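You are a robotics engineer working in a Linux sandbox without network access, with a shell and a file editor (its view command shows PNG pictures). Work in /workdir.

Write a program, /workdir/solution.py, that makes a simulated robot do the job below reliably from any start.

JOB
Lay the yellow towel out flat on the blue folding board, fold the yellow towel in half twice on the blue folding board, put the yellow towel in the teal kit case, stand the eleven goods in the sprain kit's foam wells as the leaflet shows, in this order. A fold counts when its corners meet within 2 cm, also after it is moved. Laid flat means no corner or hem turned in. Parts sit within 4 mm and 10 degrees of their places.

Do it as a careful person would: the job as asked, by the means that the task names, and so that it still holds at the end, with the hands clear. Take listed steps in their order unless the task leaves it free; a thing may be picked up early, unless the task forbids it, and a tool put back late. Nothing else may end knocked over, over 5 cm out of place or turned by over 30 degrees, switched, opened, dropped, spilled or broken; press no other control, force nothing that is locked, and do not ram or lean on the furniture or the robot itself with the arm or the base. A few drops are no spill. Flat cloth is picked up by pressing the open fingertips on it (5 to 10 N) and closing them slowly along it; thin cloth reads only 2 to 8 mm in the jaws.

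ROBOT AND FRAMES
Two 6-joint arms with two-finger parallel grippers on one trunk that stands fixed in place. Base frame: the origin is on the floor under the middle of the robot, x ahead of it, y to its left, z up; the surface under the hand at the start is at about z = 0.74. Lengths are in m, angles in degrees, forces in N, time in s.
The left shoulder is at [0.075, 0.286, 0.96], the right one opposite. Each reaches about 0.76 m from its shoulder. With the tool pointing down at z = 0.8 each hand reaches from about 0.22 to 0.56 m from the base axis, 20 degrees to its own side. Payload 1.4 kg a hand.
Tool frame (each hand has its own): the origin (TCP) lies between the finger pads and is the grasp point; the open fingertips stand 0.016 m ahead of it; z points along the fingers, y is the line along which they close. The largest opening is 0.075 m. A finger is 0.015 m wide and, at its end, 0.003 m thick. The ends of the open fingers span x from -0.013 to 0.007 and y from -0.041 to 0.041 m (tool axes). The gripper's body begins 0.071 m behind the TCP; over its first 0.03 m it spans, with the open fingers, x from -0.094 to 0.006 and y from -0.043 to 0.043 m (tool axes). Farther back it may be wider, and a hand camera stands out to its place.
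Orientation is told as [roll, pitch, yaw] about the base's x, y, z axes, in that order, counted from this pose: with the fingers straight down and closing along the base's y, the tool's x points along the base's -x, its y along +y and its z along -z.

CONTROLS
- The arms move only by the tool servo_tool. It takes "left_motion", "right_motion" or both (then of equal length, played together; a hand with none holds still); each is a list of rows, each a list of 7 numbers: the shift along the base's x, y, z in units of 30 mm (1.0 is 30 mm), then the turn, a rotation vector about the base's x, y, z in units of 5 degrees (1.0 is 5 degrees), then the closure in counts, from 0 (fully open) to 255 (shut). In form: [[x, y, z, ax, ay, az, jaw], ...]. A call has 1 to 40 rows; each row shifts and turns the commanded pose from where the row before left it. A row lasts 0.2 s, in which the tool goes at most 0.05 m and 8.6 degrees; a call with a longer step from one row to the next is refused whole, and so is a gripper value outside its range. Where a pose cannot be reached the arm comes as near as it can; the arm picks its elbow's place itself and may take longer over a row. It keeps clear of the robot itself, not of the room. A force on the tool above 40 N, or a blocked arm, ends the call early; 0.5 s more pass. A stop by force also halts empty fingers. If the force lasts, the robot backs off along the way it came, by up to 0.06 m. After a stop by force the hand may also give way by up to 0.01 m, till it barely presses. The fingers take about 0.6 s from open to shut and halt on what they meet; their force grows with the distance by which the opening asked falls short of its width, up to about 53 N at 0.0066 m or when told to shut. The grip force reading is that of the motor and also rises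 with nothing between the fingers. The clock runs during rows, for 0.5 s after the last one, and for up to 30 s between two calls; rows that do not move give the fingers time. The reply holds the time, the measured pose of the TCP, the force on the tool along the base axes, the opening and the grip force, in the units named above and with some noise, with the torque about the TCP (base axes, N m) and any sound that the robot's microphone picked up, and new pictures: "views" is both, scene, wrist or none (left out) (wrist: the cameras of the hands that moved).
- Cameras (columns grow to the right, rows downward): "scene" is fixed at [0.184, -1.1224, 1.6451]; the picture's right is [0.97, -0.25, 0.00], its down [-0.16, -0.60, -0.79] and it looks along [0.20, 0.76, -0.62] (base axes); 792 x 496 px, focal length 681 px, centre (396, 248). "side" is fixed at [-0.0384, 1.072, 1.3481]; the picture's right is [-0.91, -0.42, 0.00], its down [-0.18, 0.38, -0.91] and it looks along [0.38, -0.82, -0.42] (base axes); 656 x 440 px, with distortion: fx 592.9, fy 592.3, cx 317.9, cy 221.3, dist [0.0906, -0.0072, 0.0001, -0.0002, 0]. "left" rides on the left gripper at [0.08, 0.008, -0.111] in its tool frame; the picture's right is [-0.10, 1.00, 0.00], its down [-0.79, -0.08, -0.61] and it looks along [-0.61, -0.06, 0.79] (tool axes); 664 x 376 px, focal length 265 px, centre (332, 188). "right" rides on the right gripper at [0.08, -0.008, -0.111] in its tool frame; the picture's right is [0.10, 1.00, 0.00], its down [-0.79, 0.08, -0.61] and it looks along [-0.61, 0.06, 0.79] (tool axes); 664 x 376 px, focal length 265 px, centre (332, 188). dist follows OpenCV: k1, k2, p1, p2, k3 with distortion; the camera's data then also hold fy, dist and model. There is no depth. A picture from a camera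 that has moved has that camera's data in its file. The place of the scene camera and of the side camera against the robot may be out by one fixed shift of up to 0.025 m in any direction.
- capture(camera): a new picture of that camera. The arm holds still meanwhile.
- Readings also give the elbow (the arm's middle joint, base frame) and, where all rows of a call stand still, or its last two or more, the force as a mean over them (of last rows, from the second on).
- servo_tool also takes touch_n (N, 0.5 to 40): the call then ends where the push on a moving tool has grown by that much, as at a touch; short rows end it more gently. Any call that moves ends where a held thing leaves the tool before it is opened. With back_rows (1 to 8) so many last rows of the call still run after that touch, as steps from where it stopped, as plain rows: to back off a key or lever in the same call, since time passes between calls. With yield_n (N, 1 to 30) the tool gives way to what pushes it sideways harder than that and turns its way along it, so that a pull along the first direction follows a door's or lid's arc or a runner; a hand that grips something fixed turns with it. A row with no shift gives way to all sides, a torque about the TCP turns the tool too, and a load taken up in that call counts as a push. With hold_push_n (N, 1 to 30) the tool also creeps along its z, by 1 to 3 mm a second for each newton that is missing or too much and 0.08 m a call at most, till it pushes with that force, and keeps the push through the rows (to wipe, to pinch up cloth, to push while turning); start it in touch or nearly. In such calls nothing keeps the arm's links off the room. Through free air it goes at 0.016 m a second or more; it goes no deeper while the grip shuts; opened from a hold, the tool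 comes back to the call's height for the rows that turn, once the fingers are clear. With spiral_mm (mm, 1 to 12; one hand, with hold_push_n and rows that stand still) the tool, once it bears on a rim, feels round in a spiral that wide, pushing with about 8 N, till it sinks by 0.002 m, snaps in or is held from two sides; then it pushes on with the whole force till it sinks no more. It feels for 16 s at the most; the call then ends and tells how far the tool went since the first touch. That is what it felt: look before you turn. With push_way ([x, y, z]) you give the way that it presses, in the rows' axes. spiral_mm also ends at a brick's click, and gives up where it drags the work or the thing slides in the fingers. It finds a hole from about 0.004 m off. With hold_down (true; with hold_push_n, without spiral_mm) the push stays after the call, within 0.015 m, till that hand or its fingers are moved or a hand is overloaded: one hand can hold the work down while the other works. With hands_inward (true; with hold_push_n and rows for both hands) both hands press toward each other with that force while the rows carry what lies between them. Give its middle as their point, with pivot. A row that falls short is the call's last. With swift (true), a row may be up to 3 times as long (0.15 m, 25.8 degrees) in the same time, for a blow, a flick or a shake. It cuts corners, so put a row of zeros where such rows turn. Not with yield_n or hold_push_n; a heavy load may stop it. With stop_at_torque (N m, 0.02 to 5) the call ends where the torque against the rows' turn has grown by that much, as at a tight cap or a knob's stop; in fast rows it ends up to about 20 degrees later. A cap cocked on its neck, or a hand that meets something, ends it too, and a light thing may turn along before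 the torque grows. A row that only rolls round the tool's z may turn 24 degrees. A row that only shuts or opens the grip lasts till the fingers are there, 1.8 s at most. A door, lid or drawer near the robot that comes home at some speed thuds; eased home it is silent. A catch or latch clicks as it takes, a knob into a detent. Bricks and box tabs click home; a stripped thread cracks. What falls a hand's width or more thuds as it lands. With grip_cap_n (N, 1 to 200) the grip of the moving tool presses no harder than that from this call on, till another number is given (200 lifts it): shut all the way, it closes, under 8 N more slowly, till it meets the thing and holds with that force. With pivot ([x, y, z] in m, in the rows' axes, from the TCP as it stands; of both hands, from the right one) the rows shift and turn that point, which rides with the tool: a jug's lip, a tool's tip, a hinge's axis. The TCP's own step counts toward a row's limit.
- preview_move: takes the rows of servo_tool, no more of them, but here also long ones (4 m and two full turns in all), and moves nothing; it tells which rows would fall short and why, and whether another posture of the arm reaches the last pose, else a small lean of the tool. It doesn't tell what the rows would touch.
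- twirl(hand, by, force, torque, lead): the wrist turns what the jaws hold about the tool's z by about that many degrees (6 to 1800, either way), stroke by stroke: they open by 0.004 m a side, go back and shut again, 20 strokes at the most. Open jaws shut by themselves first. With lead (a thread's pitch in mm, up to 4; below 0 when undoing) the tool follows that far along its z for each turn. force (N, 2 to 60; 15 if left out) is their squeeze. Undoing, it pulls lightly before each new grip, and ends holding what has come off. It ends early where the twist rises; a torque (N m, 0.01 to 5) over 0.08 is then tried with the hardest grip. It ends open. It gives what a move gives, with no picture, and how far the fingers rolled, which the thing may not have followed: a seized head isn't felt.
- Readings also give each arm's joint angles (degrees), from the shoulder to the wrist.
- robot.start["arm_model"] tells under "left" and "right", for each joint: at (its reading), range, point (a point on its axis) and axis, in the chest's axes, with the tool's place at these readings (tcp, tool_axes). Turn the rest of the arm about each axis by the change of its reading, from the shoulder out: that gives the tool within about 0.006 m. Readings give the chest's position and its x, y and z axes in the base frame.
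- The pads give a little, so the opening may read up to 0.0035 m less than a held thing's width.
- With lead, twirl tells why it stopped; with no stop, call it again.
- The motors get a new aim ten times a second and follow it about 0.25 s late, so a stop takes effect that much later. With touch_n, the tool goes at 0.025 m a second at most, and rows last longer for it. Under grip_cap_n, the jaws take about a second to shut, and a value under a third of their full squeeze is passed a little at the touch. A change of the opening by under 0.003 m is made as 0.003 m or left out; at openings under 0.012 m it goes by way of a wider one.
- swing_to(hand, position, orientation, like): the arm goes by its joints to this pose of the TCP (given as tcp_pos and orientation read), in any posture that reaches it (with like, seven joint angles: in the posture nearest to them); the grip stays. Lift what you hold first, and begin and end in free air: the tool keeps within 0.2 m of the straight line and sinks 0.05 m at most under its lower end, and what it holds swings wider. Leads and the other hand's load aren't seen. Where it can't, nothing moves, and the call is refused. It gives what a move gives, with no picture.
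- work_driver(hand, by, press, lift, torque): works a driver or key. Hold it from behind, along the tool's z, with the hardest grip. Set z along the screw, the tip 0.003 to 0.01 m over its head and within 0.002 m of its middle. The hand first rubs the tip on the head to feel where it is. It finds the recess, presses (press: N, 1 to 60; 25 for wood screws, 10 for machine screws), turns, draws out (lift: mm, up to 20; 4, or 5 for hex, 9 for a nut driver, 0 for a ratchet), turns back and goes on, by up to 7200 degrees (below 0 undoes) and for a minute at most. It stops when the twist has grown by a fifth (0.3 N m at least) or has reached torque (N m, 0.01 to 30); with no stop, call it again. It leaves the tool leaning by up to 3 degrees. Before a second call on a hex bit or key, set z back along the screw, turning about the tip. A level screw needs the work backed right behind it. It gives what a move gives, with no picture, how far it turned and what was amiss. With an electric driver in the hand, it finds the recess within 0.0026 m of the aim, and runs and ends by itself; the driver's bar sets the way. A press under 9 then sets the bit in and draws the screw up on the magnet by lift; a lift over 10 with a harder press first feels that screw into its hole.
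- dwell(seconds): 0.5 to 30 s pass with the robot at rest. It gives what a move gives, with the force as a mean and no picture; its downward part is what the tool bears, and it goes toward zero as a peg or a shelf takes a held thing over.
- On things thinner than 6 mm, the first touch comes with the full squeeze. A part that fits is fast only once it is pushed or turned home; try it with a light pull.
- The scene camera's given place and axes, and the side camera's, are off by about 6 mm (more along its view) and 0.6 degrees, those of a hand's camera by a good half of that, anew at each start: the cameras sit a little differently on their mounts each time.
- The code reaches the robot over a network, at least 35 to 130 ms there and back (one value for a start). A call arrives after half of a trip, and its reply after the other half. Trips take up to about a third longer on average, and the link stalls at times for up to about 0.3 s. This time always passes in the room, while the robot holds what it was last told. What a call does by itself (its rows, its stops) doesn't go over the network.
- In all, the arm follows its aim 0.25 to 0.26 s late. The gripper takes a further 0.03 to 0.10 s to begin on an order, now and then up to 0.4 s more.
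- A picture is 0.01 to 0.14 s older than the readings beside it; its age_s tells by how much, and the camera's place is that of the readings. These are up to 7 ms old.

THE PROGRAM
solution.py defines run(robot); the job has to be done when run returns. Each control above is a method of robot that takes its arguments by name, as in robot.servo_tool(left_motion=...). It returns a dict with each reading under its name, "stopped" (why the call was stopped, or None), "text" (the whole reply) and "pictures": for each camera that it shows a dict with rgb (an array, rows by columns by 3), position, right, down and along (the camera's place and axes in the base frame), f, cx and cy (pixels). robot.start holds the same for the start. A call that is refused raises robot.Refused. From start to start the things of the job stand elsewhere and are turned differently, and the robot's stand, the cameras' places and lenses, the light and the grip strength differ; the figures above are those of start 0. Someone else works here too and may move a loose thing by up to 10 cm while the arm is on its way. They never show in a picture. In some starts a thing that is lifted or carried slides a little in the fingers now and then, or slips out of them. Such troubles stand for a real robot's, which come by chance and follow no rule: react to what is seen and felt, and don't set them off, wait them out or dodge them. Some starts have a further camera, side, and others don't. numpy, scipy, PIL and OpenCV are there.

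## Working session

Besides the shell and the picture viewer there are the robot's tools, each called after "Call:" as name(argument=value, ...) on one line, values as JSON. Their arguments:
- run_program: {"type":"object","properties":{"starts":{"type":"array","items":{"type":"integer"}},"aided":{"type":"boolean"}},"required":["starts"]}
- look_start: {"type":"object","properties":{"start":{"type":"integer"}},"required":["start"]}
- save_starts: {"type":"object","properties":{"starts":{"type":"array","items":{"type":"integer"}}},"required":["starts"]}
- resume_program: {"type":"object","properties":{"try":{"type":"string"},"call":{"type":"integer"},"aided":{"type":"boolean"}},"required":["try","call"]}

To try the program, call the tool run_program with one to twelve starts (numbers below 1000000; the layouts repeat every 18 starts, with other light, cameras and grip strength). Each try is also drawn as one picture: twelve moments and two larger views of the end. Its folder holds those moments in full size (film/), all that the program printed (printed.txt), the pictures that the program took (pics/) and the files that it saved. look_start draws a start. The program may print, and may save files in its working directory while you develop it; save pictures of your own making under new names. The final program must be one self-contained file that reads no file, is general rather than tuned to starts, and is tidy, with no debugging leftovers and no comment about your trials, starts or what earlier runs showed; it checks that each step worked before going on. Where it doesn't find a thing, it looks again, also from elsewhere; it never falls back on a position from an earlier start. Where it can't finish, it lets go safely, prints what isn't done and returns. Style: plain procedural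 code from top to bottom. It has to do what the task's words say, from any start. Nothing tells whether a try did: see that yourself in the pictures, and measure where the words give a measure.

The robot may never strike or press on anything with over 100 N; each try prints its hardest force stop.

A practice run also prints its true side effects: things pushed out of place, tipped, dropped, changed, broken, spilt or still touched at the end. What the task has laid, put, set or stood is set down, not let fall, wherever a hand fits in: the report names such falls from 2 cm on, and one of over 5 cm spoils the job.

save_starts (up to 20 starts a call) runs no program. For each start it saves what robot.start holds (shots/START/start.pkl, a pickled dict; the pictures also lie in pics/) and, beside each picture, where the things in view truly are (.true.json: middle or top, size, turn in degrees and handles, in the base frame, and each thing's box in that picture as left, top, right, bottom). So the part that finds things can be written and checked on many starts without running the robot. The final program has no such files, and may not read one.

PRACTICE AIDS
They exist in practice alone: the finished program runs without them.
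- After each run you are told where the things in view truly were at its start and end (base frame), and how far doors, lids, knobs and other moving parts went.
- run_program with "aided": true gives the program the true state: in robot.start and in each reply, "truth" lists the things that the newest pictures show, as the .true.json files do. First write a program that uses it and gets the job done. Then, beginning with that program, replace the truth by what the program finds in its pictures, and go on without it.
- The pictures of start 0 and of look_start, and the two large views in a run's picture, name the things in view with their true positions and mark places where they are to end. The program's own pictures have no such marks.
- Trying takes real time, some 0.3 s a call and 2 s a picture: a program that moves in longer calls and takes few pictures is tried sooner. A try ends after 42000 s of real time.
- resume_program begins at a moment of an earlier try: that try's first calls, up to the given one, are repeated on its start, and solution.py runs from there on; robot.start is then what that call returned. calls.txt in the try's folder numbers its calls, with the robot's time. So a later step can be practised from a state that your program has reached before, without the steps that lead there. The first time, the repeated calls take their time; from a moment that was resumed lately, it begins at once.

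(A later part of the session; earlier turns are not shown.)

```bash
cd /workdir && ls && wc -l src/*.py
```

```text
__pycache__
brief.py
calls.py
carrydev.py
dev.py
dev_stub.py
devlib.py
exp27.py
exp29.py
exp32.py
fake.py
gl.py
gooddev.py
harness.py
joints.py
lib.py
maps.py
offline.py
pics
replay.py
runs
shots
solution.py
solution_031.py
src
start0
tb.py
tile.py
tmp
towdev.py
viz.py
   265 src/a_core.py
   459 src/b_sight.py
   359 src/c_move.py
   187 src/d_cloth_sight.py
   446 src/e_towel.py
   267 src/f_goods_sight.py
   471 src/g_goods.py
    39 src/h_run.py
  2493 total
```

```bash
cd /workdir && cat src/g_goods.py
```

```text
# --------------------------------------------------------------------------------------- planning a grip
# A hold is the right tool's pose in a good's axes. A place is a foot and axes that a good is to have.

PAD = np.array([0.001, 0.0, 0.010])
GRIP_DEPTH = {"bandage": 0.016, "jar": 0.013, "can": 0.022, "roll": 0.005, "box": 0.017, "vial": 0.015}
HEADINGS, TILTS = np.arange(0, 360, 7.5) * DEG, np.arange(-60, 101, 2.5) * DEG
FINGER_GAP = 0.006


def distance_to(good, points):
    half = half_size(good.kind)
    local = (points - good.foot) @ good.axes - half * UP
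    if good.kind == "box":
        return outside_box(local, half)
    return outside_box(stack(norm(local[..., :2]), local[..., 2]), half[1:])


def finger_points(width):
    """Points all over the two fingers, in the tool's axes."""
    rings = FINGER.reshape(4, 4, 3)
    rings = np.vstack([np.linspace(a, b, count, endpoint=False) for a, b, count in zip(rings, rings[1:], (4, 3, 2))]
                      + [rings[3:]])
    backs = np.linspace(rings[:, 1], rings[:, 3], 5).reshape(-1, 3)
    points = np.vstack([rings[:, 0], backs]) + [0, width / 2, 0]
    return np.vstack([points, points * [1, -1, 1]])


def body_points():
    """Points on the underside of the right hand's body and round its camera, in the tool's axes."""
    palm = stack(*combinations(np.linspace(-0.094, 0.006, 6), np.linspace(-0.045, 0.045, 6), [-0.06]))
    back = stack(*combinations([-0.094, 0.006], np.linspace(-0.045, 0.045, 4), [-0.08, -0.1, -0.13, -0.16]))
    camera = S.mount["right"][0] + stack(*combinations(*[(-0.012, 0.012)] * 3))
    return np.vstack([palm, back, camera, S.mount["right"][0] - np.outer([0.03, 0.05], [1, 0, 0])])


def goods_gap(points, but):
    """The least distance from each set of points to all the goods but one."""
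    near = [good for good in S.goods if good is not but and norm(points[..., :2] - good.foot[:2]).min() < 0.12]
    return np.min([np.full(points.shape[:-2], 0.05)] + [distance_to(good, points).min(-1) for good in near], 0)


def ground_gap(points):
    return (points[..., 2] - ground_under(points)).min(-1)


def leaflet_line():
    """The leaflet stands beyond this x and leans away from the robot."""
    return S.x[BOARD][0] + BOARD_HALF[0] + 0.02


def crowding(gap, wanted):
    return np.where(gap > 0, 3 * np.maximum(1 - gap / wanted, 0) ** 2, np.inf)


def holds_on(kind, depth, short):
    """The holds on a good, some way below its top and short of its middle, for each tilt and each heading."""
    headings = np.arange(4) * np.pi / 2 if kind == "box" else HEADINGS
    axes = attitude(headings, TILTS[:, None])
    return (GOODS[kind][1] - depth) * UP - axes @ PAD - short * at_height(axes[..., 2], 0.0), axes


def width_of(kind, hold):
    """How wide a good is between the fingers."""
    return 2 * np.where((kind == "box") & (np.abs(hold[1][..., 0, 1]) > 0.7), BOX_HALF[0], GOODS[kind][0])


def pose_at(place, hold):
    return place.foot + turned(place.axes, hold[0]), place.axes @ hold[1]


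def hold_costs(good, place, holds, gap):
    """What it costs to have holds on a good at places, with the fingers `gap` from its sides."""
    tcp, axes = pose_at(place, holds)
    axes = np.broadcast_to(axes, tcp.shape + (3,))
    q, above = (joints_for("right", (tcp + rise * UP, axes)) for rise in (0, 0.08))
    cost = np.maximum(2 * strain_of("right", q), strain_of("right", above))
    cost += crowding(np.minimum(body_gap("right", q), body_gap("right", above)), 0.016) * 0.7
    widths = np.broadcast_to(width_of(good.kind, holds), cost.shape)
    farthest = max(leaflet_line(), place.foot[..., 0].max() + 0.03)
    for width in np.unique(widths):
        for part, air in ((finger_points(width + 2 * gap), 0.0), (body_points(), 0.007)):
            pick = np.isfinite(cost) & (widths == width)
            if pick.any():
                points = placed(part, (tcp[pick], axes[pick]))
                ahead = (farthest + 0.35 * (points[..., 2] - TABLE_Z) - points[..., 0]).min(-1)
                cost[pick] += crowding(goods_gap(points, good) - air, 0.009) + crowding(ahead, 0.006) / 3
                cost[pick] += crowding(ground_gap(points) - air + 0.005, air + 0.006) / 2
    sight = np.linspace(S.mount["right"][0], PAD + 0.02 * UP, 12)[2:-2]
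    return cost + 0.7 * (goods_gap(placed(sight, (tcp, axes)), good) < 0.006)


def well_place(index):
    foot = at_height(from_frame(S.x[CASE], WELLS[index][1]), FLOOR_Z)
    return SimpleNamespace(foot=foot, axes=rot_z(S.x[CASE][2]))


def entry(index, ways):
    """The places by which a good enters its well: leaning toward a way, low edge first, on to the wall, upright."""
    kind, well = WELLS[index][0], well_place(index)
    lean, bias = (16 if kind == "vial" else 12) * DEG, 0.004 if kind == "box" else 0.003
    dip = lean * norm(half_size(kind)[:2]) / np.sqrt(2) * (1.35 if kind == "box" else 1)
    way = rot_z(ways + S.x[CASE][2])
    stops = [(-bias, dip + 0.009, 1), (-bias, dip + 0.0025, 1), (-bias, -0.001, 1), (0.002, -0.0025, 1),
             (0.003, -0.008, 0.35), (0.001, FLOOR_Z - FOAM_Z, 0)]
    return [SimpleNamespace(foot=at_height(well.foot, FOAM_Z + z) + along * way[..., 0],
                            axes=way @ rot_y(share * lean) @ rot_z(-ways)) for along, z, share in stops]


def entry_costs(good, index, holds):
    """The ways in which a good may lean into a well, and what each costs with each of some holds."""
    ways = (np.arange(4) + 0.5) * np.pi / 2 if good.kind == "box" else np.arange(8) * np.pi / 4
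    place = entry(index, ways[:, None])[3]
    skin = placed(np.vstack([points for _, points, _ in surface(good.kind, 0.004)]), (place.foot, place.axes))
    sideways = direction(ways) @ holds[1][:, :2, 1].T
    costs = hold_costs(good, place, holds, 0) + crowding(goods_gap(skin, good), 0.004) + 0.5 * (1 - sideways ** 2)
    return ways, costs


def free_spots(good):
    """The roomiest spots on the table at three distances that suit the right hand, and what each costs."""
    spots = at_height(level_grid((0.42, -0.35), (0.12, 0.18), 0.03).reshape(3, -1, 2), TABLE_Z)
    room = np.minimum(goods_gap(spots[..., None, :] + 0.01 * UP, good),
                      outside_box(to_frame(S.x[CASE], spots), CASE_HALF) - 0.02)
    costs = crowding(room - GOODS[good.kind][0], 0.025) + 30 * norm(spots[..., :2] - [0.38, -0.36]) ** 2
    return spots[range(3), costs.argmin(1)], costs.min(1)


def plan_move(good, index=None):
    """The cheapest way to move a good to a well or else to a free spot: its cost and the holds at both ends."""
    spots = [(resting(good.kind, spot[:2], 0, 0), cost) for spot, cost in zip(*free_spots(good))]
    if posture_of(good):
        spots += [(resting(good.kind, spots[0][0].foot[:2], side * 110 * DEG, posture_of(good)), 3) for side in (1, -1)]
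    best = SimpleNamespace(cost=np.inf)
    for depth, short, extra in ((1, 0, 0), (0.45, 0, 1.5), (0.3, 0.009 if good.kind == "box" else 0.004, 4)):
        if best.cost < extra:
            break
        holds = holds_on(good.kind, max(depth * GRIP_DEPTH[good.kind], 0.002), short)
        taking = hold_costs(good, good, holds, FINGER_GAP) + extra + 1 - good.match
        for tcp, axes in S.missed:
            alike = np.trace(axes.T @ good.axes @ holds[1], axis1=-2, axis2=-1) > 1 + 2 * np.cos(20 * DEG)
            taking += 0.8 * alike * (norm(pose_at(good, holds)[0] - tcp) < 0.03)
        taking += ((TILTS[:, None] - 12 * DEG) / (50 * DEG if index is None else 25 * DEG)) ** 2
        taking += 20 * (good.axes @ holds[1])[..., 2, 1] ** 2
        turns = np.arange(taking.shape[1])
        turns = np.abs(wrap(turns - turns[:, None], len(turns)))
        changes = np.where((good.kind == "box") & (turns % 2 == 1) & (index is not None), np.inf, 0.003 * turns)
        for place, cost in spots if index is None else [(well_place(index), 0)]:
            pairs = taking[:, :, None] + hold_costs(good, place, holds, 0.0025)[:, None] + changes + cost
            costs = pairs.min(1)
            pick = np.unravel_index(np.argsort(costs, None)[:80], costs.shape)
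            costs = costs[pick]
            if index is not None:
                costs += entry_costs(good, index, (holds[0][pick], holds[1][pick]))[1].min(0)
            if costs.min() < best.cost:
                tilt, last = np.array(pick)[:, costs.argmin()]
                first = pairs[tilt, :, last].argmin()
                take, leave = ((holds[0][tilt, i], holds[1][tilt, i]) for i in (first, first if index is None else last))
                best = SimpleNamespace(cost=costs.min(), good=good, index=index, take=take, leave=leave)
    return best


def plan_for(index):
    """The next move toward filling a well: straight there, or by way of a free spot where the grip is awkward."""
    loose = [good for good in S.goods if good.well is None]
    fitting = [good for good in loose if good.kind == WELLS[index][0]]
    best = min((plan_move(good, index) for good in fitting), key=lambda plan: plan.cost)
    neighbours = [good for good in loose if any(0 < norm(good.foot - other.foot) < 0.09 for other in fitting)]
    for goods, limit in ((fitting, 2.9), (neighbours, 99)):
        if best.cost > limit:
            plans = [plan_move(good) for good in goods if not good.shifted]
            best = min([best] + plans, key=lambda plan: plan.cost + 1.5 * (plan is not best))
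    if not np.isfinite(best.cost):
        see_goods(look_from_above(at_height(patch(fitting[0].foot, 0.04), TABLE_Z + 0.03), S.looked_from, 0.88))
        if len(S.looked_from) > 4:
            raise Stuck(f"there is no way to take the {WELLS[index][0]}")
        raise Missed("a good seems out of reach")
    return best


# ------------------------------------------------------------------------------------- handling the goods

def cross_over(pose, width):
    """Take the right hand to a pose: up, over all that stands in the way and clear of the leaflet, and down."""
    now, held = tool_pose("right"), S.held
    points = [finger_points(max(width, opening("right"))), body_points()]
    points = np.vstack(points + ([(outline_points(held.kind) - held.hold[0]) @ held.hold[1]] if held else []))
    turning = norm(vector_of(pose[1] @ now[1].T)) > 30 * DEG or norm(pose[0] - now[0]) > 0.05
    for height in np.arange(0, 0.25, 0.012) + min(now[0][2], pose[0][2]):
        ends = [(np.array([np.clip(0.21, x, x + 0.02), y, max(z, height)]), axes) for (x, y, z), axes in (now, pose)]
        inner = [(np.r_[np.clip(place[0], 0.23, leaflet_line() - 0.11), place[1:]], axes) for place, axes in ends]
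        route = [ends[0], *(inner if turning else []), ends[1]]
        across = np.vstack([np.linspace(joints_for("right", a), joints_for("right", b),
                                        3 * int(np.ceil(way_between("right", a, b) / 0.035)) + 1)[1:]
                            for a, b in zip(route, route[1:])] + [joints_for("right", ends[1])] * 3)
        swept = placed(points, real_pose("right", S.x[PART["right"]], across, S.play["right"], S.slack["right"]))
        if min(goods_gap(swept, held).min(), ground_gap(swept).min()) > 0.014:
            break
    rise = paths_through({"right": [ends[0]]}, 0.025)["right"]
    sink = [joints_for("right", blend(ends[1], pose, share))
            for share in shares_of(way_between("right", ends[1], pose), 0.025, True)]
    path = rise + list(across[2:-3:3]) + sink
    done = pursue({"right": path}, {"right": np.where(np.arange(len(path)) < len(rise), S.jaw["right"], width)})
    check_hold()
    return done


def check_hold():
    """Keep the held good's pose up to date with the hand, and notice when it has slipped out."""
    good = S.held
    if good:
        tcp, axes = tool_pose("right")
        good.axes = axes @ good.hold[1].T
        good.foot = tcp - good.axes @ good.hold[0]
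        if opening("right") < 0.5 * width_of(good.kind, good.hold):
            S.held, S.search = None, tcp[:2]
            forget(good)
            raise Missed("a good has slipped out")


def look_at_goods():
    """A picture by the right hand, with the seated goods following the case and the held one the hand."""
    check_hold()
    view = look("right")
    check_hold()
    for good in S.goods:
        if good.well is not None:
            vars(good).update(vars(well_place(good.well)))
    return view


def look_from_above(points, tried, lowest=0.92, face=UP):
    pose = viewpoint("right", points, lowest, tried, face)
    tried.append(pose[0])
    cross_over(pose, OPEN)
    return look_at_goods()


def missing_kinds():
    known = [good.kind for good in S.goods]
    return [kind for kind in GOODS if known.count(kind) < [each for each, _ in WELLS].count(kind)]


def find_goods():
    """Look over the table from one place after another, beginning where one went missing, till all are known."""
    spots, tried, rounds = [], [], 0
    while missing_kinds():
        if not len(spots):
            if rounds == 3:
                raise Stuck("not to be found: " + ", ".join(missing_kinds()))
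            spots = level_grid((0.48, -0.3 + 0.1 * rounds), (0.3, 0.26 + 0.16 * rounds), 0.04).reshape(-1, 2)
            spots, rounds = at_height(spots, TABLE_Z + 0.03), rounds + 1
        middle = spots[norm(spots[:, :2] - S.search).argmin()]
        view = look_from_above(spots[norm(spots - middle) < 0.17], tried)
        see_goods(view, missing_kinds() if S.handled or rounds > 1 else ())
        seen = in_sight(view, project(view, spots)) & (norm(spots - view.pose[0]) < 0.45)
        spots = spots[~seen & (norm(spots - middle) > 0.05)]


def headroom(good):
    """How far the hand has to rise from its hold for the fingertips to clear a good."""
    return placed(outline_points(good.kind), (good.foot, good.axes))[:, 2].max() + 0.014


def take(plan):
    """Grip a good after a close look at it."""
    good, width = plan.good, float(width_of(plan.good.kind, plan.take))
    S.handled, S.search = True, good.foot[:2]
    for _ in range(2):
        pose = pose_at(good, plan.take)
        rise = headroom(good) - (pose[0] + pose[1] @ FINGERTIPS)[2]
        cross_over(shifted(pose, rise * UP), width + 2 * FINGER_GAP)
        see_goods(look_at_goods())
        if not any(each is good for each in S.goods):
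            raise Missed("a good is not where it was")
        if norm(pose_at(good, plan.take)[0] + rise * UP - tool_pose("right")[0]) < 0.012:
            break
    if not np.isfinite(hold_costs(good, good, (plan.take[0][None], plan.take[1][None]), FINGER_GAP - 0.002)).all():
        raise Missed("there is no room for the fingers")
    pose = pose_at(good, plan.take)
    pursue(paths_through({"right": [shifted(pose, (rise - 0.006) * UP)]}, 0.01))
    settle({"right": shifted(pose, (rise - 0.006) * UP)}, 0.003)
    if glide({"right": [pose]}, 0.01) and norm(tool_pose("right")[0] - pose[0]) < 0.008:
        work_jaws({"right": [0, 0]}, grip_cap_n=14 if good.kind == "box" else 18, free=False)
    if not -0.0055 < opening("right") - width < 0.004:
        work_jaws({"right": [width + 2 * FINGER_GAP] * 3}, free=False)
        pursue(paths_through({"right": [shifted(tool_pose("right"), rise * UP)]}, 0.012))
        S.missed.append(pose)
        forget(good)
        raise Missed("the fingers did not close on the good")
    off, across = good.axes.T @ (tool_pose("right")[0] - pose[0]), plan.take[1][:, 1]
    off = plan.leave[1] @ plan.take[1].T @ (off - across * (off @ across))
    good.hold, good.doubt, S.held = (plan.leave[0] + off, plan.leave[1]), 2.5 if stands(good) else 6, good
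    check_hold()


def look_in_hand():
    """See how the held good really sits between the fingers."""
    view, good = look_at_goods(), S.held
    tcp, axes = tool_pose("right")
    across, up = axes[:, 1], good.axes[:, 2]
    for doubt, turn in np.array([(good.doubt, 0.14), (11, 0.3)]) * {"roll": 0.6, "box": (1, 0.2)}.get(good.kind, 1):
        shifts = [0.0015 * doubt * up, 0.0011 * doubt * np.cross(across, up), 0.002 * across]
        seen = fit_good(good, [view], shifts, [turn * across], tcp + axes @ PAD)
        if seen.match > 0.42 and seen.shown > 0.25:
            good.hold, good.doubt = (seen.axes.T @ (tcp - seen.foot), seen.axes.T @ axes), 1
            break
    check_hold()
    return view


def release():
    """Press the held good home, open the fingers as far as there is room, and lift them off."""
    good, width = S.held, float(width_of(S.held.kind, S.held.hold))
    bear_down(["right"], 2)
    check_hold()
    gap = np.clip(goods_gap(placed(finger_points(width), tool_pose("right")), good) - 0.003, 0.0028, FINGER_GAP)
    work_jaws({"right": [width + 2 * gap] * 3}, free=False)
    S.held = None
    pursue(paths_through({"right": [shifted(tool_pose("right"), (headroom(good) - tip_of("right")[2]) * UP)]}, 0.01))


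def set_down():
    """Stand the held good on a free spot, or lay it there with its top toward the robot if the hold allows no more."""
    good = S.held
    spots, costs = free_spots(good)
    turns = rot_z(HEADINGS) @ np.array([np.eye(3), good.axes])[:, None, None]
    feet = spots[:, None] - (outline_points(good.kind) @ turns[..., 2, :, None]).min(-2) * UP
    costs = costs[:, None] + hold_costs(good, SimpleNamespace(foot=feet, axes=turns), good.hold, FINGER_GAP)
    costs = np.minimum(costs, 99) + 20 * (1 - turns[..., 2, 2]) + 4 * turns[..., 0, 2]
    askew, spot, heading = np.unravel_index(costs.argmin(), costs.shape)
    place = SimpleNamespace(foot=feet[askew, spot, heading], axes=turns[askew, 0, heading])
    cross_over(shifted(pose_at(place, good.hold), 0.016 * UP), 0)
    look_in_hand()
    glide({"right": [shifted(pose_at(place, good.hold), -0.002 * UP)]}, 0.005, free=False)
    release()
    lying, S.search = posture_of(good), middle_of(good)[:2]
    place = resting(good.kind, S.search, heading_of(good.axes[:, 2 if lying else 0]), lying)
    vars(good).update(vars(place), shifted=not lying)
    see_goods(look_at_goods())


def shows_case(view):
    """Whether a picture has the case, or the goods in it, where they are thought to be."""
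    looks = [agreement(good, view) for good in S.goods if good.well is not None]
    return view.case_seen or any(shown > 0.3 and match > 0.35 for shown, match in looks)


def has_entered(good, index):
    """Whether the whole foot of the held good is down in a well."""
    rim = placed(outline_points(good.kind), (good.foot, good.axes))[:16]
    return rim[:, 2].max() < FOAM_Z - 0.004 and norm((good.foot - well_place(index).foot)[:2]) < 0.006


def slide_in(index, way):
    """Dip the held good's low edge into a well, push it to the wall and stand it up; tells whether it is in."""
    good = S.held
    stops = [pose_at(place, good.hold) for place in entry(index, way)]
    glide({"right": stops[1:2]}, 0.006)
    settle({"right": stops[1]}, 0.002)
    shove = give_under("right", at_height(1.8 * direction(way + S.x[CASE][2]), -0.7))
    glide({"right": stops[2:3] + [shifted(stop, shove) for stop in stops[3:]]}, 0.005, free=False)
    check_hold()
    sunk = good.foot[2] < FOAM_Z - 0.005
    look_in_hand()
    return sunk and has_entered(good, index)


def seat(index):
    """Lower the held good into a well, trying other ways of leaning it; the box has one try for each grip."""
    good = S.held
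    for _ in range(6):
        ways, costs = entry_costs(good, index, (good.hold[0][None], good.hold[1][None]))
        costs = costs[:, 0] + [0.7 * S.failed.count((index, way)) for way in ways]
        if not np.isfinite(costs).any():
            break
        way = ways[costs.argmin()]
        cross_over(pose_at(entry(index, way)[0], good.hold), 0)
        if not shows_case(look_in_hand()):
            cross_over((at_height(tool_pose("right")[0], 0.94), tool_pose("right")[1]), 0)
            find_case("right")
            continue
        if norm(pose_at(entry(index, way)[0], good.hold)[0] - tool_pose("right")[0]) > 0.015:
            continue
        if slide_in(index, way):
            home = shifted(tool_pose("right"), min(FLOOR_Z - good.foot[2], 0) * UP)
            glide({"right": [home if stands(good) else pose_at(well_place(index), good.hold)]}, 0.005, free=False)
            release()
            vars(good).update(vars(well_place(index)), well=index)
            return S.filled.add(index)
        S.failed.append((index, way))
        pursue(paths_through({"right": [shifted(tool_pose("right"), 0.016 * UP)]}, 0.006), free=False)
        if good.kind == "box":
            break
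    raise Missed("a good does not go into its well")


def fit_in_well(good, views):
    return fit_good(good, views, np.eye(3) * 0.002, np.eye(3)[:2] * 0.1, good.foot + 0.01 * UP)


def fit_astray(good, views):
    """The pose near its well that best explains pictures of a good; the box may have tipped toward either end."""
    goods, fits = S.goods, []
    forget(good)
    for tip in (0, 50, -50, 80, -80) if good.kind == "box" else (0,):
        axes = good.axes @ rot_y(tip * DEG)
        foot = middle_of(good) + 0.004 * UP - axes[:, 2] * GOODS[good.kind][1] / 2
        start = SimpleNamespace(kind=good.kind, foot=foot, axes=axes)
        fits.append(fit_good(start, views, np.eye(3) * 0.006, np.eye(3)[:2] * [[0.2], [0.3]]))
    S.goods = goods
    return max(fits, key=lambda seen: seen.explained * (seen.axes[2, 2] > -0.3))


def sits_well(good, views):
    """Whether pictures show a good upright and down in its well; of the box, the last has to show a broad face."""
    seen = fit_in_well(good, views)
    off, sight = 2 * (middle_of(seen) - middle_of(good)) + good.foot - seen.foot, unit(good.foot - views[-1].pose[0])
    if good.kind == "box":
        last, edge_on = views[-1:], abs(sight @ good.axes[:, 1]) < 0.25
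        if edge_on or fit_astray(good, last).explained > 1.07 * fit_in_well(good, last).explained:
            return False
    leeway = 1.3 if len(views) > 1 else 1
    return (seen.shown > 0.3 and seen.match > 0.36 / leeway and abs(seen.foot[2] - FLOOR_Z) < 0.0042 * leeway
            and seen.axes[2, 2] > np.cos((12 if good.kind == "roll" else 8) * DEG * leeway)
            and norm(off - sight * (off @ sight)) < 0.0048 * leeway)


def check_seated(good, view):
    """Make sure that a good sits in its well, looking from elsewhere if in doubt; if not, it counts as loose again."""
    views, tried, face = [view], [], good.axes[:, 1 if good.kind == "box" else 2]
    for _ in range(3):
        if sits_well(good, views):
            return
        tried += list(tool_pose("right")[0] + np.vstack([np.eye(3), -np.eye(3)]) * 0.04)
        views.append(look_from_above(at_height(patch(good.foot, 0.06), FOAM_Z + 0.02), tried, 0.88, face))
    if not sits_well(good, views[1:]):
        seen = fit_astray(good, views)
        S.filled.remove(good.well)
        vars(good).update(vars(seen), well=None, shifted=False, distance=0.0)
        if seen.match < 0.4:
            S.search = good.foot[:2]
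            forget(good)


def stand_goods():
    """Fill the wells in the leaflet's order, and look at them all once more at the end."""
    S.search, S.handled, S.missed, S.failed, S.looked_from = np.array([0.4, -0.3]), False, [], [], []
    park("left")
    find_case("right")
    for _ in range(4 * len(WELLS)):
        try:
            if S.held:
                set_down()
            find_goods()
            if len(S.filled) < len(WELLS):
                plan = plan_for(min(set(range(len(WELLS))) - S.filled))
                take(plan)
                if plan.index is not None:
                    seat(plan.index)
                    check_seated(plan.good, look_at_goods())
            else:
                view = look_from_above(at_height(from_frame(S.x[CASE], patch((0.1, 0), (0.06, 0.11))), FOAM_Z), [])
                for good in [good for good in S.goods if good.well is not None]:
                    check_seated(good, view)
                if len(S.filled) == len(WELLS):
                    return
        except Missed:
            continue
    raise Stuck("the goods do not come to stand in their wells")
```

```bash
cd /workdir && cat src/f_goods_sight.py
```

```text
# -------------------------------------------------------------------------------------- seeing the goods
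# A good has a kind, a foot (the middle of its underside) and axes, of which z runs from its foot to its top.
# Its pose is found by moving a coloured model of it until that covers the most pixels of the same colours.

# Each kind's profile from the middle of its foot to that of its top: share of its width, height, colour so far.
PROFILES = {
    "bandage": [(0.89, 0, "beige"), (0.99, 0.003, "beige"), (0.98, 0.0153, "beige"), (0.98, 0.0342, "navy"),
                (0.98, 0.048, "beige"), (0.88, 0.05, "beige"), (0, 0.05, "beige")],
    "jar": [(0.93, 0, "green"), (0.99, 0.002, "green"), (0.97, 0.0395, "green"), (0, 0.041, "green")],
    "can": [(1.01, 0.0035, "white"), (1.01, 0.0638, "blue"), (0.9, 0.087, "white"), (0, 0.09, "white")],
    "roll": [(0.65, 0, "brown"), (1, 0, "white"), (1, 0.024, "grey"), (0.65, 0.025, "white"), (0, 0.025, "brown")],
    "box": [(0.98, 0, "red"), (0.97, 0.0548, "red"), (0, 0.055, "red")],
    "vial": [(0.9, 0, "pink"), (1.02, 0.012, "pink"), (1, 0.034, "pink"), (0.85, 0.0415, "pink"),
             (0.64, 0.051, "white"), (0, 0.052, "white")],
}
TOWEL_TOP = 0.775
MAIN_COLOUR = {"bandage": "beige", "jar": "green", "can": "blue", "roll": "brown", "box": "red", "vial": "pink"}

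# Each colour's ranges of warmth, coolness and light, the mix of red, green and blue that measures it, and its weight.
COLOURS = {
    "beige": ((0.08, 0.26), (-0.22, -0.06), (0.12, 1.1), (1, 0, -1), 1),
    "navy": ((-0.7, 0.05), (0.22, 0.9), (0.0, 0.4), (-1, 0, 1), 0.7),
    "green": ((-2, -0.07), (-1.2, -0.03), (0.08, 1.1), (-0.5, 1, -0.5), 1),
    "blue": ((-2, -0.3), (0.38, 1.5), (0.08, 0.8), (0, -1, 1), 1),
    "brown": ((0.1, 0.6), (-0.9, -0.18), (0.0, 0.6), (1, 0, -0.9), 1),
    "red": ((0.45, 2), (-0.6, 0.06), (0.05, 0.9), (1, -1, 0), 1),
    "pink": ((0.2, 0.85), (0.08, 0.5), (0.1, 1.1), (1, -1, 0), 1),
    "white": ((-0.08, 0.04), (0.03, 0.11), (0.25, 2), None, 0.3),
    "grey": ((-0.15, 0.06), (-0.05, 0.115), (0.15, 0.76), None, 0.3),
}


def half_size(kind):
    radius, height = GOODS[kind]
    return np.r_[BOX_HALF if kind == "box" else (radius, radius), height / 2]


def girth(kind, angles):
    """Points round a good's cross-section."""
    around = direction(angles)
    return around / (np.abs(around).max(-1, keepdims=True) if kind == "box" else 1) * half_size(kind)[:2]


def outline_points(kind):
    """Points round a good's foot and top, in its axes."""
    return np.vstack([at_height(girth(kind, np.arange(16) * np.pi / 8), z) for z in (0.0, GOODS[kind][1])])


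def middle_of(good):
    return good.foot + good.axes[:, 2] * GOODS[good.kind][1] / 2


@cache
def surface(kind, step):
    """For each part of a good its colour, points all over it, and the outward area that each point stands for."""
    parts, start = [], np.zeros(2)
    for *end, colour in PROFILES[kind]:
        size = half_size(kind)[:2].mean()
        count = int(np.pi * (start[0] + end[0]) * size * norm((end - start) * [size, 1]) / step ** 2) + 8
        along, angles = (np.arange(count)[:, None] + 0.5) / count, np.arange(count) * 2.39996
        points, beside, ahead = (at_height(spot[:, :1] * girth(kind, angles + turn), spot[:, 1])
                                 for shift, turn in ((0, 0), (0, 1e-4), (1e-4, 0))
                                 for spot in [start + (along + shift) * (end - start)])
        areas = np.cross(beside - points, ahead - points) * 2e8 * np.pi / count
        parts.append((colour, points, areas * COLOURS[colour][4]))
        start = np.array(end)
    return parts


def pixels_in(view, colour):
    ranges = zip((view.warm, view.cool, view.light), COLOURS[colour])
    return np.all([(values > low) & (values < high) for values, (low, high) in ranges], 0)


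def hulls_of(mask):
    filled = mask.astype(np.uint8)
    for outline in cv2.findContours(filled, cv2.RETR_EXTERNAL, cv2.CHAIN_APPROX_SIMPLE)[0]:
        cv2.fillConvexPoly(filled, cv2.convexHull(outline), 1)
    return filled > 0


def likeness(view, colour):
    """From 1 where a picture shows a colour to -1 where it does not, passing 0 halfway across each edge."""
    if colour not in view.likeness:
        own, mix = pixels_in(view, colour), COLOURS[colour][3]
        if colour == "brown":
            own = hulls_of(own | grow(own, 8) & (view.light < 0.2) & (view.cool < -0.01) & (view.warm > -0.02))
        if colour == "white":
            own |= view.smooth[..., 1:].min(2) > FULL - 8
        like = 2.0 * own - 1
        if mix:
            amount = view.shade @ np.float32(mix)
            peak = cv2.dilate(amount * own, np.ones((7, 7)))
            like = np.where(own & grow(own, -2), 1, np.clip(4 * amount / np.maximum(peak, 1e-6) - 2, -1, 1))
            like[(peak <= 0) | (amount > 1.3 * peak)] = -1
        like, haze = (cv2.GaussianBlur(like.astype(np.float32), (0, 0), blur) for blur in (0.8, 3))
        view.likeness[colour] = np.dstack([like, np.ones_like(like), like - haze])
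    return view.likeness[colour]


def covered_by(view, goods, margin):
    return grow(np.any([np.zeros(view.hidden.shape)] + [silhouette(view, good) for good in goods], 0), margin)


def evidence(view, good):
    """What a picture tells about each of a good's colours, leaving out what other goods hide or mimic."""
    others = [other for other in S.goods if other is not good]
    before = [other for other in others if norm(middle_of(other) - view.pose[0]) < norm(middle_of(good) - view.pose[0])]
    alike = covered_by(view, [other for other in others if other.kind == good.kind], 2) & ~covered_by(view, [good], -2)
    free = ~covered_by(view, before, 2) & ~alike & (view.hidden == 0)
    free[[0, -1]] = free[:, [0, -1]] = False
    return {colour: likeness(view, colour) * free[..., None] for *_, colour in PROFILES[good.kind]}


def coverage(good, feet, axes, view, maps, step):
    """For many poses: the pixels that agree less those that don't, those seen, the edges that agree, all pixels."""
    totals = np.zeros((len(feet), 4))
    sunk = FOAM_Z if outside_box(to_frame(S.x[CASE], good.foot), CASE_HALF) < 0 else 0
    cameras, alongs = ((view.pose[0] - feet)[:, None] @ axes)[:, 0], view.pose[1][:, 2] @ axes
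    for colour, points, areas in surface(good.kind, step):
        facing = np.maximum(cameras @ areas.T - (points * areas).sum(1), 0)
        points, facing = points[facing.any(0)], facing[:, facing.any(0)]
        spots = feet[:, None] + points @ axes.transpose(0, 2, 1)
        depths = np.maximum(alongs @ points.T - (cameras * alongs).sum(1, keepdims=True), 0.03)
        pixels = facing * view.f ** 2 / depths ** 3 * np.clip((spots[..., 2] - sunk) / 0.002 + 0.5, 0, 1)
        totals += np.c_[(pixels[:, None] @ sample(maps[colour], project(view, spots)))[:, 0], pixels.sum(1)]
    return totals


def agreement(good, view):
    """What share of a good is in a picture's sight, and how well that matches the picture."""
    totals = coverage(good, good.foot[None], good.axes[None], view, evidence(view, good), 0.004)[0]
    return totals[1] / (totals[3] + 1e-6), totals[0] / (totals[1] + 0.05 * totals[3] + 1e-6)


def fit_good(good, views, shifts, turns=(), pivot=None):
    """Where pictures show a good, given some likely shifts and turns about a pivot, and how well it matches there."""
    freedoms = np.array([np.r_[shift, 0, 0, 0] for shift in shifts] + [np.r_[0, 0, 0, turn] for turn in turns])
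    maps, pivot = [evidence(view, good) for view in views], middle_of(good) if pivot is None else pivot
    mean, root, chance = np.zeros(len(freedoms)), np.eye(len(freedoms)), np.random.default_rng(0)
    step = 0.0012 * 1.5 ** int(np.log(max(min(norm(good.foot - view.pose[0]) for view in views) / 0.15, 1)) / 0.4)

    def judge(amounts, step):
        moves = amounts @ freedoms
        turn = Rotation.from_rotvec(moves[:, 3:]).as_matrix()
        feet, axes = pivot + moves[:, :3] + turn @ (good.foot - pivot), turn @ good.axes
        return feet, axes, np.array([coverage(good, feet, axes, *each, step) for each in zip(views, maps)])

    for rounds in range(12):
        steps = chance.normal(size=(8 * len(mean) + 8, len(mean))) @ root
        trials = mean + np.vstack([steps, -steps])
        totals = judge(trials, step * (2 if rounds < 6 else 1))[2]
        scores = totals @ ([1, 0, 0.5, 0] if rounds < 3 else [0.1, 0, 2, 0])
        scores = (scores / (0.2 * np.sqrt(totals[..., 3].mean(1, keepdims=True)) + 1)).sum(0)
        best = trials[np.argsort(2.5 * np.log1p(trials ** 2 / 4).sum(1) - scores)[:len(trials) // 5]]
        root = np.linalg.cholesky(0.25 * root.T @ root + 0.75 * (best - mean).T @ (best - mean) / len(best)).T
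        mean = best.mean(0)
    feet, axes, totals = judge(mean[None], step)
    shares = totals[:, 0] / (totals[:, 0, 3:] + 1e-6)
    return SimpleNamespace(kind=good.kind, foot=feet[0], axes=axes[0], shown=shares[:, 1].max(),
                           explained=totals[:, 0, 0].sum(), match=shares[:, 0].sum() / (shares[:, 1].sum() + 0.05))


def ground_under(points):
    """The height of the table, the board, the case or the towel in it."""
    local = to_frame(S.x[CASE], points)
    outside = outside_box(local, CASE_HALF)
    ground = np.where(outside_box(to_frame(S.x[BOARD], points), BOARD_HALF) < 0.003, BOARD_Z, TABLE_Z)
    ground = np.where(outside < 0.003, np.where(outside > -0.007, RIM_Z, FOAM_Z), ground)
    return np.where(outside_box(local - BAY_MIDDLE, BAY_HALF) < -0.015, TOWEL_TOP, ground)


def resting(kind, xy, heading, lying):
    """A good that stands at a spot (0), or lies there on its broad (1) or narrow (2) side, its top toward a heading."""
    axes, half = rot_z(heading) @ rot_y((lying > 0) * np.pi / 2) @ rot_z((lying == 1) * np.pi / 2), half_size(kind)
    middle = at_height(xy, ground_under(xy) + half[2 - lying])
    return SimpleNamespace(kind=kind, foot=middle - half[2] * axes[:, 2], axes=axes)


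def posture_of(good):
    lying = 2 - np.abs(good.axes[2]).argmax()
    return lying if good.kind == "box" else min(lying, 1)


def stands(good):
    return good.axes[2, 2] > np.cos(8 * DEG)


def fit_resting(good, view, spread, turn):
    """Where a picture shows a good that keeps its posture on level ground."""
    turns = [turn * UP] * (good.kind == "box" or not stands(good))
    seen = fit_good(good, [view], np.diag([spread, spread, 0.0007]), turns)
    seen.foot[2], seen.distance = good.foot[2], norm(middle_of(seen) - view.pose[0])
    return seen


def stands_out(good, view):
    """Whether a good shows against the table, the board or the case, unlike a picture or a thing in the room."""
    body = silhouette(view, good)
    around = grow(body, 7) & ~grow(body, 3) & ~covered_by(view, S.goods, 2) & (view.hidden == 0)
    table = (np.abs(view.warm) < 0.05) & (np.abs(view.cool) < 0.05) & (view.light > 0.45)
    wanted = 0.65 if good.kind == "roll" else 0.35
    return (pixels_in(view, MAIN_COLOUR[good.kind])[around].sum() < 0.3 * around.sum()
            and (ground_under(middle_of(good)) > TABLE_Z or (table | view.teal)[around].sum() > wanted * around.sum()))


def best_posture(kind, view, uv, postures):
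    """The good that best explains a picture round a pixel, of those that rest in one of these ways."""
    seen = []
    for lying in postures:
        level = half_size(kind)[2 - lying] * (2 if kind == "roll" and not lying else 1)
        xy = on_level(view, uv, ground_under(on_level(view, uv, TABLE_Z + level)) + level)[:2]
        headings = np.arange(3 if kind == "box" else 6 if lying else 1) * np.pi / 3
        seen += [fit_resting(resting(kind, xy, heading, lying), view, 0.007, 0.5) for heading in headings]
    return max(seen, key=lambda good: good.match)


def doubt_posture(good, seen, view):
    """Where a good matches a picture poorly, the other way of resting that matches it clearly better, if any."""
    if seen.match < (0.86 if good.kind == "box" else 0.68):
        goods, now = S.goods, posture_of(good)
        forget(good)
        other = best_posture(good.kind, view, project(view, middle_of(seen)),
                             [lying for lying in range(3 if good.kind == "box" else 2) if lying != now])
        S.goods = goods
        better = other.match > max(seen.match + 0.09, 0.45) and other.explained > 0.85 * seen.explained
        return other if better and other.shown > 0.6 else None


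def good_in_patch(view, kind, uv, may_lie):
    """The standing or lying good that best explains a patch of its main colour, if there is one."""
    radius, height = GOODS[kind]
    spot = on_level(view, uv.mean(0), TABLE_Z + height / 2)
    area = len(uv) * (norm(spot - view.pose[0]) / view.f) ** 2 / (2 * radius * (0.008 if kind == "roll" else height))
    if norm(spot - view.pose[0]) > 0.65 or not 0.05 < area < 8 or outside_box(spot[:2] - [0.48, -0.05], [0.4, 0.65]) > 0:
        return None
    seen = best_posture(kind, view, uv.mean(0), [0])
    seen = may_lie and doubt_posture(seen, seen, view) or seen
    return seen if seen.match > 0.35 and seen.shown > 0.6 and stands_out(seen, view) else None


def forget(good):
    S.goods = [other for other in S.goods if other is not good]


def see_goods(view, fallen=()):
    """Bring the loose goods up to date with a picture: move those it shows, drop those it lacks, add new ones."""
    for good in sorted(S.goods, key=lambda good: norm(good.foot - view.pose[0])):
        distance = norm(middle_of(good) - view.pose[0])
        shown, match = agreement(good, view) if good.well is None else (0, 0)
        if shown > 0.4 and distance < max(1.5 * good.distance, 0.3):
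            seen = fit_resting(good, view, 0.005 + 0.01 * distance, 0.15)
            other = doubt_posture(good, seen, view) if norm((good.foot - tip_of("right"))[:2]) < 0.04 else None
            if other or seen.match < 0.3 and (seen.shown > 0.5 or shown > 0.7 and match < -0.5):
                forget(good)
                S.goods += [SimpleNamespace(well=None, shifted=False, **vars(other))] if other else []
            elif seen.match > 0.3 and distance < max(good.distance, 0.2):
                vars(good).update(vars(seen))
    for kind, colour in MAIN_COLOUR.items():
        own = pixels_in(view, colour) & ~view.yellow & (view.hidden == 0) & ~covered_by(view, S.goods, 5)
        patches, count = ndimage.label(grow(grow(grow(own, -1), 5 if kind == "bandage" else 3), -1))
        for label in np.flatnonzero(np.bincount(patches.ravel())[1:] > 12) + 1:
            seen = good_in_patch(view, kind, pixels_of(patches == label), kind in fallen)
            if seen and all(norm(middle_of(good) - middle_of(seen)) > 0.018 + 0.02 * seen.distance for good in S.goods):
                S.goods.append(SimpleNamespace(well=None, shifted=False, **vars(seen)))
```

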